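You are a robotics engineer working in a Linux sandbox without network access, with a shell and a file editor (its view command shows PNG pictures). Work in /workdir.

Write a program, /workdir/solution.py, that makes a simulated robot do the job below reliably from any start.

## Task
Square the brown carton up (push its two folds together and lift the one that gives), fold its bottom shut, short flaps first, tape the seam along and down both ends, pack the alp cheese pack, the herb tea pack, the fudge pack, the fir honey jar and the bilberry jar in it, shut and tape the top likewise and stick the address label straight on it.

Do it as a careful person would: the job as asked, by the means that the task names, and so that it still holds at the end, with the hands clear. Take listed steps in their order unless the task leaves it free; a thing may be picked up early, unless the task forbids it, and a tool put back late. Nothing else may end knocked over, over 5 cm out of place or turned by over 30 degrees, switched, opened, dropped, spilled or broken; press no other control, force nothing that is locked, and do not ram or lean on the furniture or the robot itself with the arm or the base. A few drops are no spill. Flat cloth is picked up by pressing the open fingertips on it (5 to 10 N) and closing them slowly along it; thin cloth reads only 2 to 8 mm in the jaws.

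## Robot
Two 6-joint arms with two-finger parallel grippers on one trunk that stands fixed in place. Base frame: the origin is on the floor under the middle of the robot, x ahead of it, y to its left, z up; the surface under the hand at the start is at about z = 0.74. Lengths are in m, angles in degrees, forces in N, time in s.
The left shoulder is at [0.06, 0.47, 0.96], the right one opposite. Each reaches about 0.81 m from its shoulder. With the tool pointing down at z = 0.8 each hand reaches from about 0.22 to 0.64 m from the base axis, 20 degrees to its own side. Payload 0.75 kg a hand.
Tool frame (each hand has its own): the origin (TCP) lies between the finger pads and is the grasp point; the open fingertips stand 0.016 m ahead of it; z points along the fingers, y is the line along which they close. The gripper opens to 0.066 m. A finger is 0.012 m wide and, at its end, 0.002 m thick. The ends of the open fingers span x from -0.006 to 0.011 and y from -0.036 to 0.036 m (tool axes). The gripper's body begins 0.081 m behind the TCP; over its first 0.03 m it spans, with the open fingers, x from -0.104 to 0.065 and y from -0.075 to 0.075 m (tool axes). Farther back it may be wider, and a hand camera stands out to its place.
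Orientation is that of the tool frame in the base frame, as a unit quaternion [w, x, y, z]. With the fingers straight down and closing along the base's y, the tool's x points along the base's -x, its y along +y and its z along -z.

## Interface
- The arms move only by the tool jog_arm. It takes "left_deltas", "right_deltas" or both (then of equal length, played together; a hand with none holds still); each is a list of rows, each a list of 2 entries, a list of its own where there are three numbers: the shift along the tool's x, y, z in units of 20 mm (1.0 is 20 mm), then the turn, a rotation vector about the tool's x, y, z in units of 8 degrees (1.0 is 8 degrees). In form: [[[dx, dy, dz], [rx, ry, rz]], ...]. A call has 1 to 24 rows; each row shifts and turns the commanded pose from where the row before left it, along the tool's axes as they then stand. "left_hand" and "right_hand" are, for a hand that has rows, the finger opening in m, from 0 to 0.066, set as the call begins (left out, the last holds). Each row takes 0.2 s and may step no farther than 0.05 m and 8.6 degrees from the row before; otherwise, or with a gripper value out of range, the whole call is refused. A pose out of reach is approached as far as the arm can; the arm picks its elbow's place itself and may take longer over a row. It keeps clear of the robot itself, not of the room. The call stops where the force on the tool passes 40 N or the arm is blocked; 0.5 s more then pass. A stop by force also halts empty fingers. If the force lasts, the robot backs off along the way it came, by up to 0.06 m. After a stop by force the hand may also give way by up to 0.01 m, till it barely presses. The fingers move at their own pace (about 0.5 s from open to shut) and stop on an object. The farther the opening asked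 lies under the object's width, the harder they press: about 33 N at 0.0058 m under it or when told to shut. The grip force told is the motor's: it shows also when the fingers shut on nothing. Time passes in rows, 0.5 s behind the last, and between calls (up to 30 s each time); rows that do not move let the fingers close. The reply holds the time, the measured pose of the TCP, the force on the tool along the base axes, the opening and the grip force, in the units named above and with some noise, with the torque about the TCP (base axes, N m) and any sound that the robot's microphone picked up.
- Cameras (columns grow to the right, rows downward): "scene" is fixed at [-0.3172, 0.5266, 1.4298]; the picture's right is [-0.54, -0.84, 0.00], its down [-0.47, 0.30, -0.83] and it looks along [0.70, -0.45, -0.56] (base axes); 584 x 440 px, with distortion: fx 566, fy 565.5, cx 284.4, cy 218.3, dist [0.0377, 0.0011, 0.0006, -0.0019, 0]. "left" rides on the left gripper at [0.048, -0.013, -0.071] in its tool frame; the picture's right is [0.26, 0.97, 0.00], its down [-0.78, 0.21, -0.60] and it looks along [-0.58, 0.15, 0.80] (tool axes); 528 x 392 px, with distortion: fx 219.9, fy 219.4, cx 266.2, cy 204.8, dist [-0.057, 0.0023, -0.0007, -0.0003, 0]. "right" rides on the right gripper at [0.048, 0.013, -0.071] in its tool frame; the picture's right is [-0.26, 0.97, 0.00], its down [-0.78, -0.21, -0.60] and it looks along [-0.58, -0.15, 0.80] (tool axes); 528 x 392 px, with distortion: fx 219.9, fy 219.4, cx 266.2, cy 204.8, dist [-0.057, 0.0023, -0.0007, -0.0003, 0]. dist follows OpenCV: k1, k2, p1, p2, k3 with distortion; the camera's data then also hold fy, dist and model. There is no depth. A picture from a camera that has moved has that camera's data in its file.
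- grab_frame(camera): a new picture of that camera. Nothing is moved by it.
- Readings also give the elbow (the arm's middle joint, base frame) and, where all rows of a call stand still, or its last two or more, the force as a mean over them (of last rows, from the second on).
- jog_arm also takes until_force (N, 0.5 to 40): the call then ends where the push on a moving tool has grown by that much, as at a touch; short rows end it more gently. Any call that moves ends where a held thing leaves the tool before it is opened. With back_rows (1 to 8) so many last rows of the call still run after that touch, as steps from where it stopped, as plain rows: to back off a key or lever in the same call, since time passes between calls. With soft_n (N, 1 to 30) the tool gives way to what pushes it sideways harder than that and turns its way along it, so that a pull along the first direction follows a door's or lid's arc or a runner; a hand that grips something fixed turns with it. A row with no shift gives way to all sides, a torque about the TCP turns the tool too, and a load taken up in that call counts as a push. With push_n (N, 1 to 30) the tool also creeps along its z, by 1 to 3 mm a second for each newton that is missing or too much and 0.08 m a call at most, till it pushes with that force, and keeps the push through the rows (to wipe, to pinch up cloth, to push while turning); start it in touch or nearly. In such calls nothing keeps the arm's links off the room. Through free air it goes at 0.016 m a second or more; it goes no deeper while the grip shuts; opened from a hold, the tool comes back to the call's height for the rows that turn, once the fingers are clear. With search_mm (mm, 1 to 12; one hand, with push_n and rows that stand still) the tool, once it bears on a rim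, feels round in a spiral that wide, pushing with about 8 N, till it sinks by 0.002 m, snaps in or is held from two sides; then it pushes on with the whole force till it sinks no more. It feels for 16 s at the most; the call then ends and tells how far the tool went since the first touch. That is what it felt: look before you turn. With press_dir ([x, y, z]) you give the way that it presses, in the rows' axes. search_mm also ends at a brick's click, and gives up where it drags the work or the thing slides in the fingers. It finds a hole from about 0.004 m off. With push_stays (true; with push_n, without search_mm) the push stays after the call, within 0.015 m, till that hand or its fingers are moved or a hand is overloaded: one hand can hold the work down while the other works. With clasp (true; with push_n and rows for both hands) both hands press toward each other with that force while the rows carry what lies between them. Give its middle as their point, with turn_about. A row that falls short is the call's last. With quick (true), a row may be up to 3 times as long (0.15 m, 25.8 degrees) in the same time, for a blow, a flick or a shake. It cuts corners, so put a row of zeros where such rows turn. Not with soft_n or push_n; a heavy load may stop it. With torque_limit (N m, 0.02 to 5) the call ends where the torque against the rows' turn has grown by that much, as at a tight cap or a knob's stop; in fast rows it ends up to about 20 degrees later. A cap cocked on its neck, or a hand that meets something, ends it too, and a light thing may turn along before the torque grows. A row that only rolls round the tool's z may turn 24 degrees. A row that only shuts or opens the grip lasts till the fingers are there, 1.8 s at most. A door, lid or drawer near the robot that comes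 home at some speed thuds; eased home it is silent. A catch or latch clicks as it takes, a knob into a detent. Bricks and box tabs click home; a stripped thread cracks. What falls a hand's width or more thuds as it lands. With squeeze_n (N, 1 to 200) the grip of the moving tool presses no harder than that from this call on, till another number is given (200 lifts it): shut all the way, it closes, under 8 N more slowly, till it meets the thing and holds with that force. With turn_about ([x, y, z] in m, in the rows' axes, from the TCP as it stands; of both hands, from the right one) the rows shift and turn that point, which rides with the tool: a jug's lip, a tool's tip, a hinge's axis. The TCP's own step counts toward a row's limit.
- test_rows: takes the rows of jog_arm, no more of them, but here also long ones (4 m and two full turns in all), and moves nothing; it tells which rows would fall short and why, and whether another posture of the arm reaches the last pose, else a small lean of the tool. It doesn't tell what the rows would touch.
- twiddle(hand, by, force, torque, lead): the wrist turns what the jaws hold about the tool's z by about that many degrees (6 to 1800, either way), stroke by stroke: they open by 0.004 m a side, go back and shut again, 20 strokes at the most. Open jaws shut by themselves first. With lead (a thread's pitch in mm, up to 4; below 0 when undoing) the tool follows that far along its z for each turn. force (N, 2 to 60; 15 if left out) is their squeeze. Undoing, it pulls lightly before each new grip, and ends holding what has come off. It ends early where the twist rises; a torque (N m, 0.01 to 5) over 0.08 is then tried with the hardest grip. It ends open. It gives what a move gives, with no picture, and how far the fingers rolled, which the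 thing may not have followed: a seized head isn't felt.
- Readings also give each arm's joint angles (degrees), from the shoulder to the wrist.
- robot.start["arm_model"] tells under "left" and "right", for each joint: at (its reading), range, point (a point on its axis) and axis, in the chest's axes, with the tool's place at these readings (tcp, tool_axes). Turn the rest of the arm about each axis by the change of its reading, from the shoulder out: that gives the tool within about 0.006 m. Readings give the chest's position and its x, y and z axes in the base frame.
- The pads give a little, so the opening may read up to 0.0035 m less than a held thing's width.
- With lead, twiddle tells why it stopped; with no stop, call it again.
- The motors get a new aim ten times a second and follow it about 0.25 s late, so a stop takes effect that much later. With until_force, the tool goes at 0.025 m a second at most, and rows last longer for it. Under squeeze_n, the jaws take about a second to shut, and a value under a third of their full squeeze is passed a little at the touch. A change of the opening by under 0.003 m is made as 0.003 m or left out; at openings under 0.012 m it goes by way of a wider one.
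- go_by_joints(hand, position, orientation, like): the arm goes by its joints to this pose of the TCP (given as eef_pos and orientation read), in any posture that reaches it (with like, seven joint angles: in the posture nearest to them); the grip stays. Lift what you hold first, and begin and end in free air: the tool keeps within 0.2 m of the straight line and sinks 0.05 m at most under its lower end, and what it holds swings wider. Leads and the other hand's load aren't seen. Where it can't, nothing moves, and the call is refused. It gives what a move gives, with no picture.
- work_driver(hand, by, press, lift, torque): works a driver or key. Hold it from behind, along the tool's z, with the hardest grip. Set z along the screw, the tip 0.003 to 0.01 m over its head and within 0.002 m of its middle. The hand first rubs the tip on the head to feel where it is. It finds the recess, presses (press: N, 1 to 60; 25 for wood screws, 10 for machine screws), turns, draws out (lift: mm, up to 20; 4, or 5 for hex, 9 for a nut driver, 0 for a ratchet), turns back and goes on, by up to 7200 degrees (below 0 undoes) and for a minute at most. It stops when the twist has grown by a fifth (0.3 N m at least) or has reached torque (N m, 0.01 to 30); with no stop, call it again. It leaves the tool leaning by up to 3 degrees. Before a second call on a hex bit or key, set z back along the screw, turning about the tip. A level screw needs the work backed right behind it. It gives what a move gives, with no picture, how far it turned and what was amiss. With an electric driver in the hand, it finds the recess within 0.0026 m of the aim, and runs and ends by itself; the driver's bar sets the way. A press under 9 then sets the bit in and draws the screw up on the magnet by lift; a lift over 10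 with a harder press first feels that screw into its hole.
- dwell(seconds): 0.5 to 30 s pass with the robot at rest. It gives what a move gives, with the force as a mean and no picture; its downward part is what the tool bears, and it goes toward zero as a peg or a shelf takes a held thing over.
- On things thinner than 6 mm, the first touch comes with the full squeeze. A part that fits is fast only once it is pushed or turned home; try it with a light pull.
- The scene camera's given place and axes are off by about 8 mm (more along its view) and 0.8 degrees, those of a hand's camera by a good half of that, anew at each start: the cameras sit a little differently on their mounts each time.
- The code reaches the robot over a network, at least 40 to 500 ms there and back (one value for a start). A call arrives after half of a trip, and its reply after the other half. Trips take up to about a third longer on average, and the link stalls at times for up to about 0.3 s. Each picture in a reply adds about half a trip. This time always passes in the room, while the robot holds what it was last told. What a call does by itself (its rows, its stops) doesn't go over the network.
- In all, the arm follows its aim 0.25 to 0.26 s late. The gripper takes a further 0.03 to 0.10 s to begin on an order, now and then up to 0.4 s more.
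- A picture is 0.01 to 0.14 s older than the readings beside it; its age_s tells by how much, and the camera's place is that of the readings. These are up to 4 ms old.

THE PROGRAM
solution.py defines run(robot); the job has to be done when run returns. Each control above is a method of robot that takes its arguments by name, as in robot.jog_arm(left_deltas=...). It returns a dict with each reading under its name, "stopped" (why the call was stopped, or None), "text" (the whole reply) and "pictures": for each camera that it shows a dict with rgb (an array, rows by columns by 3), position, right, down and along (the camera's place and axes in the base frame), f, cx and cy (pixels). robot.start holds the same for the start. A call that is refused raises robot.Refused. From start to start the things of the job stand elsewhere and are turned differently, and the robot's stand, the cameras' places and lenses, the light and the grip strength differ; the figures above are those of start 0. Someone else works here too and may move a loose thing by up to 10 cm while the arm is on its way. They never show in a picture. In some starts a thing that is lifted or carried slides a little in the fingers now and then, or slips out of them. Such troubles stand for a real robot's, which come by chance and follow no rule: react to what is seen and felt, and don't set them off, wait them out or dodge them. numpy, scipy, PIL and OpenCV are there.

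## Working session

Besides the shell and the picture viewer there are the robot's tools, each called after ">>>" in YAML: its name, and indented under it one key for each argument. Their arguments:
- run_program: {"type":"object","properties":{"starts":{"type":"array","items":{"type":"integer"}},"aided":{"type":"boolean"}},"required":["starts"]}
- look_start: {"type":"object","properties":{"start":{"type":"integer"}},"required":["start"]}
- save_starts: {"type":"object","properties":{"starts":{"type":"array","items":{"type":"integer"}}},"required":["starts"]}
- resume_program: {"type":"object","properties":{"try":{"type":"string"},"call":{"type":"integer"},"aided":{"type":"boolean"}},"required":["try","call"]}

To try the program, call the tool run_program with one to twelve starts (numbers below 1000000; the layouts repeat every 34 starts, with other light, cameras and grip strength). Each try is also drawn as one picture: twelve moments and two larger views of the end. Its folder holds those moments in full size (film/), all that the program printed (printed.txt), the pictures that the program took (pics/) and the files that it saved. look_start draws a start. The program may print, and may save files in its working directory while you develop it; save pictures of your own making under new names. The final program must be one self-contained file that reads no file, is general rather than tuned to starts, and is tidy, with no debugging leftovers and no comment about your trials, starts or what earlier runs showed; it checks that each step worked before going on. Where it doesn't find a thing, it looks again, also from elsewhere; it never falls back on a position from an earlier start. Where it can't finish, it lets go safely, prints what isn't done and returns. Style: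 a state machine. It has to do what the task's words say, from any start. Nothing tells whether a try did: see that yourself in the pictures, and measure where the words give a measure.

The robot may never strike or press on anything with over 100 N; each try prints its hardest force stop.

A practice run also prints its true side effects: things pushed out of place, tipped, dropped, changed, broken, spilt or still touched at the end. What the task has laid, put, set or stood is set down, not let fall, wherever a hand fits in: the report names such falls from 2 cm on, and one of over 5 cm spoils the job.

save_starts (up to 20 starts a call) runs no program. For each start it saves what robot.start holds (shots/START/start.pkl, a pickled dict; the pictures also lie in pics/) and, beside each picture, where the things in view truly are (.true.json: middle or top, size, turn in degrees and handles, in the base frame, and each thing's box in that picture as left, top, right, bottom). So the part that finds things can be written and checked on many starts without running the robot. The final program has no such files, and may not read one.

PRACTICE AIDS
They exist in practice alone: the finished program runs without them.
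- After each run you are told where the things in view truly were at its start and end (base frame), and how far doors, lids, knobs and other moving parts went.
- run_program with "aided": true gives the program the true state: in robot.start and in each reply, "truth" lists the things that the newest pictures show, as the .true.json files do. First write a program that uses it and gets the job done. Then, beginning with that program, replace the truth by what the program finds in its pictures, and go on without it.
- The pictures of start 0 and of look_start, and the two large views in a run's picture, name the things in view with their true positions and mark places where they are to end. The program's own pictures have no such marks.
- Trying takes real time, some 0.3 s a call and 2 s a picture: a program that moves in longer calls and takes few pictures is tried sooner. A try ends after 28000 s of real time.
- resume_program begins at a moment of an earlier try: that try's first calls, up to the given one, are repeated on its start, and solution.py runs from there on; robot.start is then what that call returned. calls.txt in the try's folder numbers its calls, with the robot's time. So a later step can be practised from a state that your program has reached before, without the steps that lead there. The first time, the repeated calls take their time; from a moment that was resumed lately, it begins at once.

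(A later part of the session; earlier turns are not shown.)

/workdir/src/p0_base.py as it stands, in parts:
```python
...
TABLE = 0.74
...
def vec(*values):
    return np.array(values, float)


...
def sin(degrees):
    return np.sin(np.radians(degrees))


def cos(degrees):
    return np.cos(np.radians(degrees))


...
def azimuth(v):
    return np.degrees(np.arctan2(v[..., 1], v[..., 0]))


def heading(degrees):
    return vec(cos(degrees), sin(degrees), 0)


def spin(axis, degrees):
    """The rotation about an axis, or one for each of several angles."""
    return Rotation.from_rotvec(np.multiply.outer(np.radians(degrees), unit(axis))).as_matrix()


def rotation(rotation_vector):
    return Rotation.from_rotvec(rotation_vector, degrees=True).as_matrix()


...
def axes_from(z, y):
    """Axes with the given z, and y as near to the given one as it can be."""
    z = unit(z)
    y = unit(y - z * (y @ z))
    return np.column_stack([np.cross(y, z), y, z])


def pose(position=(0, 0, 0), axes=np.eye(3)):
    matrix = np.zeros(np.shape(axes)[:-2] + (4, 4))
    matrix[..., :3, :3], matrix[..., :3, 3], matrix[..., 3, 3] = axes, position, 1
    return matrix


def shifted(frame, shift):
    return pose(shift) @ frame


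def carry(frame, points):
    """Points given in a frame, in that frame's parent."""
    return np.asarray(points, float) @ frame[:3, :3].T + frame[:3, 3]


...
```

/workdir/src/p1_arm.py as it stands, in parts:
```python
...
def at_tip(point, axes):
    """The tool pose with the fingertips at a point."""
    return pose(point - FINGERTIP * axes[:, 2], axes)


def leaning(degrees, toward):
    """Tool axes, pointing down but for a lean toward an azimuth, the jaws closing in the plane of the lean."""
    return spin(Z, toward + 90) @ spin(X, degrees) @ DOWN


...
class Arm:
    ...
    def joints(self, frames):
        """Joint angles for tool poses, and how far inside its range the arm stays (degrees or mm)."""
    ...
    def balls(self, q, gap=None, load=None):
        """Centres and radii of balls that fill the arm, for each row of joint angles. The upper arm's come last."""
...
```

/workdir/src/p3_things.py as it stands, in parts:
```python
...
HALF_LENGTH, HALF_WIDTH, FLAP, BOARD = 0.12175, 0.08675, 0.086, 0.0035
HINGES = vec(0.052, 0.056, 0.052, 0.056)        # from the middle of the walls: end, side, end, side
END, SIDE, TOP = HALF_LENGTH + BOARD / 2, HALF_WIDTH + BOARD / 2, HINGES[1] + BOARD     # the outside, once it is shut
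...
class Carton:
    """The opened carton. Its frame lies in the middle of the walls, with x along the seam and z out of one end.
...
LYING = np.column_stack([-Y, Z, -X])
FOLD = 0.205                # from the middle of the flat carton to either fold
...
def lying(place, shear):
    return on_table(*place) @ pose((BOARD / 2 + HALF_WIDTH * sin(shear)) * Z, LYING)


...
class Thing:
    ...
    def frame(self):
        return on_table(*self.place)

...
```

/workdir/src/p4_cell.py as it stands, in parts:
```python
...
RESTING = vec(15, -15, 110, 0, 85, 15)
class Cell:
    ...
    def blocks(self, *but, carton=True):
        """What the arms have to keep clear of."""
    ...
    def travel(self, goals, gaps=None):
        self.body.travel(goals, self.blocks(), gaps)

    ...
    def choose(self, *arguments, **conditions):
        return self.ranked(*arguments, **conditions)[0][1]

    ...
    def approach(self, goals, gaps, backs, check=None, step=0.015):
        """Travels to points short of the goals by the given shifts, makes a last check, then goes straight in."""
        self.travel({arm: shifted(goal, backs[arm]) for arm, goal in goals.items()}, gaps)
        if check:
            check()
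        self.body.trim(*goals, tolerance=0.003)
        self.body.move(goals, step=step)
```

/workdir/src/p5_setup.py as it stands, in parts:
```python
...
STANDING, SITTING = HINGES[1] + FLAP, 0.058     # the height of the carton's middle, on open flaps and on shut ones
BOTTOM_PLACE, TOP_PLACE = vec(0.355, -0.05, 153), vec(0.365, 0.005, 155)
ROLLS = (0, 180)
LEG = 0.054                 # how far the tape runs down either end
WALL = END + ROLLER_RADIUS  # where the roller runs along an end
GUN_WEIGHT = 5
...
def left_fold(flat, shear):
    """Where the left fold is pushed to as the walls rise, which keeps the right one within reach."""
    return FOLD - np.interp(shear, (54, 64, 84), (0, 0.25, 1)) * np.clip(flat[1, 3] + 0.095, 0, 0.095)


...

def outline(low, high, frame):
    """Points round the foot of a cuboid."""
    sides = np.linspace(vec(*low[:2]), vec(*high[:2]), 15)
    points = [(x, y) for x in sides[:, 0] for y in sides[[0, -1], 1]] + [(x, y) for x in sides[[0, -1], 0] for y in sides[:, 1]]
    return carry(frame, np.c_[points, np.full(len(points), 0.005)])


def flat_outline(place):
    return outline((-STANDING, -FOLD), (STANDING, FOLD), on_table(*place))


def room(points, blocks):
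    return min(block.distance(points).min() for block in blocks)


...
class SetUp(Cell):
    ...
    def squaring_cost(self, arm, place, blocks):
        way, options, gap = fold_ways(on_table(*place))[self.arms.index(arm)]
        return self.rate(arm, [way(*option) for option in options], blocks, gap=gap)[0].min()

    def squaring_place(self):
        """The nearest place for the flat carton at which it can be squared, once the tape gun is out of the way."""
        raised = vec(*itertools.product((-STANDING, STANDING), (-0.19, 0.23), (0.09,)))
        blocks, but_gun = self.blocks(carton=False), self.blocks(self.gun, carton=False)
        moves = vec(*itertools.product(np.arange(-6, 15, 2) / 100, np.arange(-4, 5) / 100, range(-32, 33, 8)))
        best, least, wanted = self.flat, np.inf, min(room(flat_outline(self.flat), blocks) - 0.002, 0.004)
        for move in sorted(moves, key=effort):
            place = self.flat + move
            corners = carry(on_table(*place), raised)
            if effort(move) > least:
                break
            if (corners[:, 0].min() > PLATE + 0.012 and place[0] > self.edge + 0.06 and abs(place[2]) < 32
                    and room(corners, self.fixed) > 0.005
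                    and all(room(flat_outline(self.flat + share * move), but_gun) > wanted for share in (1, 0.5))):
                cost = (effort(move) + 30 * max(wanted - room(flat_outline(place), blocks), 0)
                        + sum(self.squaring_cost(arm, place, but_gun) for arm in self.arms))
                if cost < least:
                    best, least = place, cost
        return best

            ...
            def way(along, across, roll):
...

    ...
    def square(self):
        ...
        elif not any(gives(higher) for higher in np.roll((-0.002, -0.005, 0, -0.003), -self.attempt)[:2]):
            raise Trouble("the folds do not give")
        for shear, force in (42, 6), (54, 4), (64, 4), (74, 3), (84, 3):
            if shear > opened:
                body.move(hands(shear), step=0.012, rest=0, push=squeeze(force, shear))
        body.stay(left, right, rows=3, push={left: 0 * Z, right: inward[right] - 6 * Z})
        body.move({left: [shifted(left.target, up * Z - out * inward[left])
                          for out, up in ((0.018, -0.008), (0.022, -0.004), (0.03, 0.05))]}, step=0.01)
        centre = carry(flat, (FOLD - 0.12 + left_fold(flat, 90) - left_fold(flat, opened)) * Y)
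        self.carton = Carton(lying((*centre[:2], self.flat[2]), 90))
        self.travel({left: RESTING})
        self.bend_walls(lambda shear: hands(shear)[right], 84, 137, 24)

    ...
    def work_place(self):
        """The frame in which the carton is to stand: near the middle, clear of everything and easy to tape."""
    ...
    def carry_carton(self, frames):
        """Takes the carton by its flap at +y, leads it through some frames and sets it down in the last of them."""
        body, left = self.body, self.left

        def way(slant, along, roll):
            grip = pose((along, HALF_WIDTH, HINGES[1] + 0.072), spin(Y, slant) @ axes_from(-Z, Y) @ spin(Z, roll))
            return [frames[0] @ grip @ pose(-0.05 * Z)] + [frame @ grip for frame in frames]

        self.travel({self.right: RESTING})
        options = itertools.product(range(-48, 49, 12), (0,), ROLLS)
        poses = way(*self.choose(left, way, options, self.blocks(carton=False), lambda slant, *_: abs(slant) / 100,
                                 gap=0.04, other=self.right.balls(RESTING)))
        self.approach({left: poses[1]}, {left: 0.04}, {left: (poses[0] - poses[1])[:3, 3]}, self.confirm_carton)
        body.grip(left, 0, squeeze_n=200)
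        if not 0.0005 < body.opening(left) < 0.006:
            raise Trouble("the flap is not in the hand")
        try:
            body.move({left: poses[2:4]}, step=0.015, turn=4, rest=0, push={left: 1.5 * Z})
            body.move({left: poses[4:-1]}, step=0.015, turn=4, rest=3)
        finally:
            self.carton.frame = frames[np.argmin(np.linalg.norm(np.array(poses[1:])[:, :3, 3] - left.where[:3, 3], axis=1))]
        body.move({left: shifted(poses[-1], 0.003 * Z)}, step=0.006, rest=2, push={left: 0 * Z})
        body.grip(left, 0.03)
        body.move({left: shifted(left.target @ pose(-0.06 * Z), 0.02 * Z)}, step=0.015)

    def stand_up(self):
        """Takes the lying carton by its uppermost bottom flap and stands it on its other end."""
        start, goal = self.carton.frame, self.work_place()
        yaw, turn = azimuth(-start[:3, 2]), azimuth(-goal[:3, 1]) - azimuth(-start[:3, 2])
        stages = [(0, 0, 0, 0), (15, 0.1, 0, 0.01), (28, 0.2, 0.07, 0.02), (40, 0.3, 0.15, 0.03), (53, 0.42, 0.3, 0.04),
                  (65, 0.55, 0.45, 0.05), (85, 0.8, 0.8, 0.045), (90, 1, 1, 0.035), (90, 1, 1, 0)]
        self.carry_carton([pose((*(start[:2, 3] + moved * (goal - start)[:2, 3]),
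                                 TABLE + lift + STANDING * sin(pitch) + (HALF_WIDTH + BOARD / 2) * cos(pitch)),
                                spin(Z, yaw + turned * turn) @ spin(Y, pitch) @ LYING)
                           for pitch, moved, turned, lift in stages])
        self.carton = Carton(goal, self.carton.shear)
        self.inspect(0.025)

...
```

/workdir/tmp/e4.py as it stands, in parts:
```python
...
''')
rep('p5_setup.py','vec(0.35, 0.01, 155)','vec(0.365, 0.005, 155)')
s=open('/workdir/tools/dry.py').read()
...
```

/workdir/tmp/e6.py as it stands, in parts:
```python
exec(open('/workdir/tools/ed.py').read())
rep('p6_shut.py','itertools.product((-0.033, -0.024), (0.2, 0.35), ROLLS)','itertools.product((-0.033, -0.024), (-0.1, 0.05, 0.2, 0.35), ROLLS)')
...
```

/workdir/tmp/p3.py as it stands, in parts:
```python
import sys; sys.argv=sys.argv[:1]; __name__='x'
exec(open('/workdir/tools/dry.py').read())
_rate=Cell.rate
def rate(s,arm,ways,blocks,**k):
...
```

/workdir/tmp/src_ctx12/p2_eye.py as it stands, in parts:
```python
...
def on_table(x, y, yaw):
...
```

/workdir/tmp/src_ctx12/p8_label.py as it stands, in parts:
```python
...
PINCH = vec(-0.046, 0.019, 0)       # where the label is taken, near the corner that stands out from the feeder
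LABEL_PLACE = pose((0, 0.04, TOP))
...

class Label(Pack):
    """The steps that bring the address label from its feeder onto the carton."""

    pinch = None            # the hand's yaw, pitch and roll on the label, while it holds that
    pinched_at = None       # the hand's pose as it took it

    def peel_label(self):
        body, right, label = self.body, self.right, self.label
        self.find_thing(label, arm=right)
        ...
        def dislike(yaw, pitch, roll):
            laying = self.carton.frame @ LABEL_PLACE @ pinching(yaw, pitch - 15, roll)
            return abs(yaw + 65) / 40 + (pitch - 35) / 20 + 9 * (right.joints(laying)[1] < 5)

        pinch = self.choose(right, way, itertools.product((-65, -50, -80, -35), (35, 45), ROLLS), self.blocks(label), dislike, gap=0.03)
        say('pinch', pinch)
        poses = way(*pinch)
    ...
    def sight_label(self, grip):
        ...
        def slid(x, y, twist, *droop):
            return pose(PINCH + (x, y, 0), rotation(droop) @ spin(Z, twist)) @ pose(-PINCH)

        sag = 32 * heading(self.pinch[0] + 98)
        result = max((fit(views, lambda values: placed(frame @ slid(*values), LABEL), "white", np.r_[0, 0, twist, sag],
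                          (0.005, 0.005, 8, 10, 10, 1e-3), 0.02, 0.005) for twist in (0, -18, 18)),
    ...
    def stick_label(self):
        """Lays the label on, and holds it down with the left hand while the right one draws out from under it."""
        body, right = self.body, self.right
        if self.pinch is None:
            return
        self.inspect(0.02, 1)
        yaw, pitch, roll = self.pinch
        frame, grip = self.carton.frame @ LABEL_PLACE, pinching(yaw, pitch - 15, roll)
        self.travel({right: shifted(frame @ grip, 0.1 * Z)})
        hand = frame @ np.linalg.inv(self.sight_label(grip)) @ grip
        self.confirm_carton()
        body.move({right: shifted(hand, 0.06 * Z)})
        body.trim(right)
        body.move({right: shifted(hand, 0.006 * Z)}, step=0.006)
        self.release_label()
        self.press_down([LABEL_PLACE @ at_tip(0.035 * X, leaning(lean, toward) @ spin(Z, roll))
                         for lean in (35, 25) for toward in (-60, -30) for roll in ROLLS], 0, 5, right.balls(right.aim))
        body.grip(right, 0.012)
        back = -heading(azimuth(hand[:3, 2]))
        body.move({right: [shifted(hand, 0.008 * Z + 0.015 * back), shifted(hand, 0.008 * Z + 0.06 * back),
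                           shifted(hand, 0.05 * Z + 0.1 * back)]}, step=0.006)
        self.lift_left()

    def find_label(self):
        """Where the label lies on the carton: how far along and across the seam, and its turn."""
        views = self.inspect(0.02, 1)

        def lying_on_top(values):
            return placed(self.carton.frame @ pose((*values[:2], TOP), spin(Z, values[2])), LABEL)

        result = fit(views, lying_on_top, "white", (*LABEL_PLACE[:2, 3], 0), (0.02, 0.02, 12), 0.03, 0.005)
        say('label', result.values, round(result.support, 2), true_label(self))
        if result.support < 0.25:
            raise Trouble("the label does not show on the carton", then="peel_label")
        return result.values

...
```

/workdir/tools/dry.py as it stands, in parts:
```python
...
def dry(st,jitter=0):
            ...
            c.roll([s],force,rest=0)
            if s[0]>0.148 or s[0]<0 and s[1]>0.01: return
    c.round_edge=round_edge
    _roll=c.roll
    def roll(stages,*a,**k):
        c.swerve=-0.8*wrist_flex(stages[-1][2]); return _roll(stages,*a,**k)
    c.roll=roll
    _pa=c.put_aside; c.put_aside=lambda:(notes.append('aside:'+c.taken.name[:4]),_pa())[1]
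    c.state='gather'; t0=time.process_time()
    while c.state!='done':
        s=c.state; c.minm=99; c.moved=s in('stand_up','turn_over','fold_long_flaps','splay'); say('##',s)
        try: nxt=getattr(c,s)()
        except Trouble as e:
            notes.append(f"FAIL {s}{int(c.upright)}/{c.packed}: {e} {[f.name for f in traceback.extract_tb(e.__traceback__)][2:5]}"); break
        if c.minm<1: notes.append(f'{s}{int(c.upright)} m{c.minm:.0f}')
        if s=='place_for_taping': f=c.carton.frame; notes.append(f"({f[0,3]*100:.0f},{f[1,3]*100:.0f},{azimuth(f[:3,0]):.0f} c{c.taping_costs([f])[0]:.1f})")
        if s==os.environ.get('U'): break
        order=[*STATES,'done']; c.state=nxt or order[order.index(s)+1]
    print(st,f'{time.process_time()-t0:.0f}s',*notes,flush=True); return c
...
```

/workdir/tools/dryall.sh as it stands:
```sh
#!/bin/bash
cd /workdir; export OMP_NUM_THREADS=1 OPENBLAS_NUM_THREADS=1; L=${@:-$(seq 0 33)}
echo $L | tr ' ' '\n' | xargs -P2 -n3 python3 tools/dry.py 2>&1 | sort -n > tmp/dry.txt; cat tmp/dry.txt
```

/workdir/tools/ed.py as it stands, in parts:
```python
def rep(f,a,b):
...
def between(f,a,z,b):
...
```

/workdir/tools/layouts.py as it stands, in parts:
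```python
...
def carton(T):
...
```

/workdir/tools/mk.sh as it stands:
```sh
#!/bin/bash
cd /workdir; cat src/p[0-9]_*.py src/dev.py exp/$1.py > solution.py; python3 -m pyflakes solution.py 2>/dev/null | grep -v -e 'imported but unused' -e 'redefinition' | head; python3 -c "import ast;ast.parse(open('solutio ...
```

```bash
cd /workdir; cat > tmp/e7.py <<'EOF'
exec(open('/workdir/tools/ed.py').read())
between('p8_label.py','PINCH = ','class Label','''LABEL_PLACE = vec(0, 0.04, TOP)
LABEL_BALLS = vec(*itertools.product((-0.03, 0.03), (-0.015, 0.015), (-0.01,), (0.04,)))


def pinch_point(yaw):
    """Where the label is taken: near one of the two corners that stand out from the feeder."""
    return vec(-0.046, -0.019 * np.sign(yaw), 0)


def pinching(yaw, pitch, roll):
    """The right hand at a corner of the label, in the label's frame."""
    return at_tip(pinch_point(yaw), spin(Z, yaw) @ spin(Y, pitch) @ axes_from(X, Z) @ spin(Z, roll))


def laid(yaw):
    """The label's frame on the carton, turned so that the corner in the hand lies toward the right arm."""
    return pose(LABEL_PLACE, spin(Z, 180 * (yaw > 0)))


''')
rep('p8_label.py','''            laying = self.carton.frame @ LABEL_PLACE @ pinching(yaw, pitch - 15, roll)
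            return abs(yaw + 65) / 40 + (pitch - 35) / 20 + 9 * (right.joints(laying)[1] < 5)

        pinch = self.choose(right, way, itertools.product((-65, -50, -80, -35), (35, 45), ROLLS), self.blocks(label), dislike, gap=0.03)
''','''            laying = self.carton.frame @ laid(yaw) @ pinching(yaw, pitch - 15, roll)
            cost = self.rate(right, [[shifted(laying, 0.1 * Z), laying]], self.blocks(carton=False), gap=0)[0][0]
            return cost + abs(abs(yaw) - 65) / 30 + (pitch - 35) / 20 + 0.3 * (yaw > 0)

        options = itertools.product((-65, -50, -75, -35, 65, 50, 75, 35), (35, 45), ROLLS)
        pinch = self.choose(right, way, options, self.blocks(label), dislike, gap=0.03)
''')
rep('p8_label.py','''            return pose(PINCH + (x, y, 0), rotation(droop) @ spin(Z, twist)) @ pose(-PINCH)

        sag = 32 * heading(self.pinch[0] + 98)
''','''            return pose(corner + (x, y, 0), rotation(droop) @ spin(Z, twist)) @ pose(-corner)

        corner, sag = pinch_point(self.pinch[0]), 32 * heading(0.88 * self.pinch[0] + 90)
''')
rep('p8_label.py','self.carton.frame @ LABEL_PLACE, pinching','self.carton.frame @ laid(yaw), pinching')
rep('p8_label.py','''[LABEL_PLACE @ at_tip(0.035 * X, leaning(lean, toward) @ spin(Z, roll))
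                         for lean in (35, 25) for toward in (-60, -30) for roll in ROLLS]''','''[at_tip(carry(laid(yaw), 0.035 * X), leaning(lean, toward) @ spin(Z, roll))
                         for lean in (35, 25, 45) for toward in (-60, -30) for roll in ROLLS]''')
rep('p8_label.py','(*LABEL_PLACE[:2, 3], 0)','(*LABEL_PLACE[:2], 0)')
# stand-up reach counts in the choice of the squaring place
rep('p5_setup.py','def outline(low, high, frame):','''def carrying(frames, slant, roll):
    """The left hand before the carton's flap at +y, then on it as the carton goes through some frames."""
    grip = pose((0, HALF_WIDTH, HINGES[1] + 0.072), spin(Y, slant) @ axes_from(-Z, Y) @ spin(Z, roll))
    return [frames[0] @ grip @ pose(-0.05 * Z)] + [frame @ grip for frame in frames]


def standing_up(start, goal):
    """The frames through which the lying carton is turned onto its end."""
    yaw, turn = azimuth(-start[:3, 2]), azimuth(-goal[:3, 1]) - azimuth(-start[:3, 2])
    stages = [(0, 0, 0, 0), (15, 0.1, 0, 0.01), (28, 0.2, 0.07, 0.02), (40, 0.3, 0.15, 0.03), (53, 0.42, 0.3, 0.04),
              (65, 0.55, 0.45, 0.05), (85, 0.8, 0.8, 0.045), (90, 1, 1, 0.035), (90, 1, 1, 0)]
    return [pose((*(start[:2, 3] + moved * (goal - start)[:2, 3]), TABLE + lift + STANDING * sin(pitch) + SIDE * cos(pitch)),
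                 spin(Z, yaw + turned * turn) @ spin(Y, pitch) @ LYING) for pitch, moved, turned, lift in stages]


def squared(flat, opened=2):
    """The frame in which the carton comes to lie as it is squared."""
    centre = carry(flat, (FOLD - 0.12 + left_fold(flat, 90) - left_fold(flat, opened)) * Y)
    return lying((*centre[:2], azimuth(flat[:3, 0])), 90)


def outline(low, high, frame):''')
between('p5_setup.py','''        def way(slant, along, roll):
            grip''','''        self.approach({left: poses[1]}''','''        self.travel({self.right: RESTING})
        poses = carrying(frames, *self.choose(left, lambda *grip: carrying(frames, *grip), FLAP_GRIPS, self.blocks(carton=False),
                                              lambda slant, _: abs(slant) / 100, gap=0.04, other=self.right.balls(RESTING)))
''')
rep('p5_setup.py','''        body, left = self.body, self.left

        self.travel({self.right: RESTING})''','''        body, left = self.body, self.left
        self.travel({self.right: RESTING})''')
rep('p5_setup.py','ROLLS = (0, 180)\n','ROLLS = (0, 180)\nFLAP_GRIPS = list(itertools.product(range(-60, 61, 12), ROLLS))\n')
between('p5_setup.py','''        start, goal = self.carton.frame, self.work_place()
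        yaw, turn''','''        self.carton = Carton(goal, self.carton.shear)''','''        goal = self.work_place()
        self.carry_carton(standing_up(self.carton.frame, goal))
''')
rep('p5_setup.py','''        centre = carry(flat, (FOLD - 0.12 + left_fold(flat, 90) - left_fold(flat, opened)) * Y)
        self.carton = Carton(lying((*centre[:2], self.flat[2]), 90))
''','''        self.carton = Carton(squared(flat, opened))
''')
rep('p5_setup.py','''                        + sum(self.squaring_cost(arm, place, but_gun) for arm in self.arms))
''','''                        + sum(self.squaring_cost(arm, place, but_gun) for arm in self.arms) + standing_cost(place))
''')
rep('p5_setup.py','''        best, least, wanted = self.flat, np.inf, min(room(flat_outline(self.flat), blocks) - 0.002, 0.004)
''','''        best, least, wanted = self.flat, np.inf, min(room(flat_outline(self.flat), blocks) - 0.002, 0.004)
        goal = self.work_place()

        def standing_cost(place):
            frames = standing_up(squared(on_table(*place)), goal)
            return 3 * self.rate(self.left, [carrying(frames, *grip) for grip in FLAP_GRIPS], [], gap=0.04)[0].min()

''')
s=open('/workdir/tools/dry.py').read()
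s=s.replace("        if s=='place_for_taping'","        if s=='make_room' and (c.flat!=f0).any(): notes.append(f'drag{((c.flat-f0)*(100,100,1)).round()}'.replace('. ',' '))\n        if s=='peel_label' and c.pinch[:2]!=(-65,35): notes.append(str(c.pinch))\n        if s=='place_for_taping'").replace("c.state='gather';","c.state='gather'; f0=c.flat.copy();").replace("c.minm<1:","c.minm<-5:")
open('/workdir/tools/dry.py','w').write(s)
EOF
python3 tmp/e7.py; J=2 bash tools/dryall.sh 31 8 7 13 22 2 | cut -c1-220
```

```text
2 32s drag[2 0 8.] (39,-5,156 c0.2) (38,-1,156 c0.0) (65, 35, 0)
7 31s (35,-6,156 c0.0) (38,1,158 c0.0) (-75, 45, 0)
8 47s aside:fudg aside:fir  drag[ 10   3 -16.] (35,-6,152 c0.0) (36,2,158 c0.2) (65, 35, 0)
13 28s (35,-5,152 c0.0) (37,-0,152 c0.1) (75, 35, 0)
22 38s drag[ 10  -3 -16.] (36,-5,156 c0.0) (37,-0,151 c0.4) (75, 35, 0)
31 37s aside:fudg drag[ 2 -1  0.] (37,-4,154 c0.0) (37,-1,155 c0.0)
```

```bash
cd /workdir; bash tools/mk.sh j; python3 -m pyflakes solution.py 2>/dev/null | head; (J=2 nice -n 19 bash tools/dryall.sh > /dev/null 2>&1 &) 
```

```text
(no output)
```

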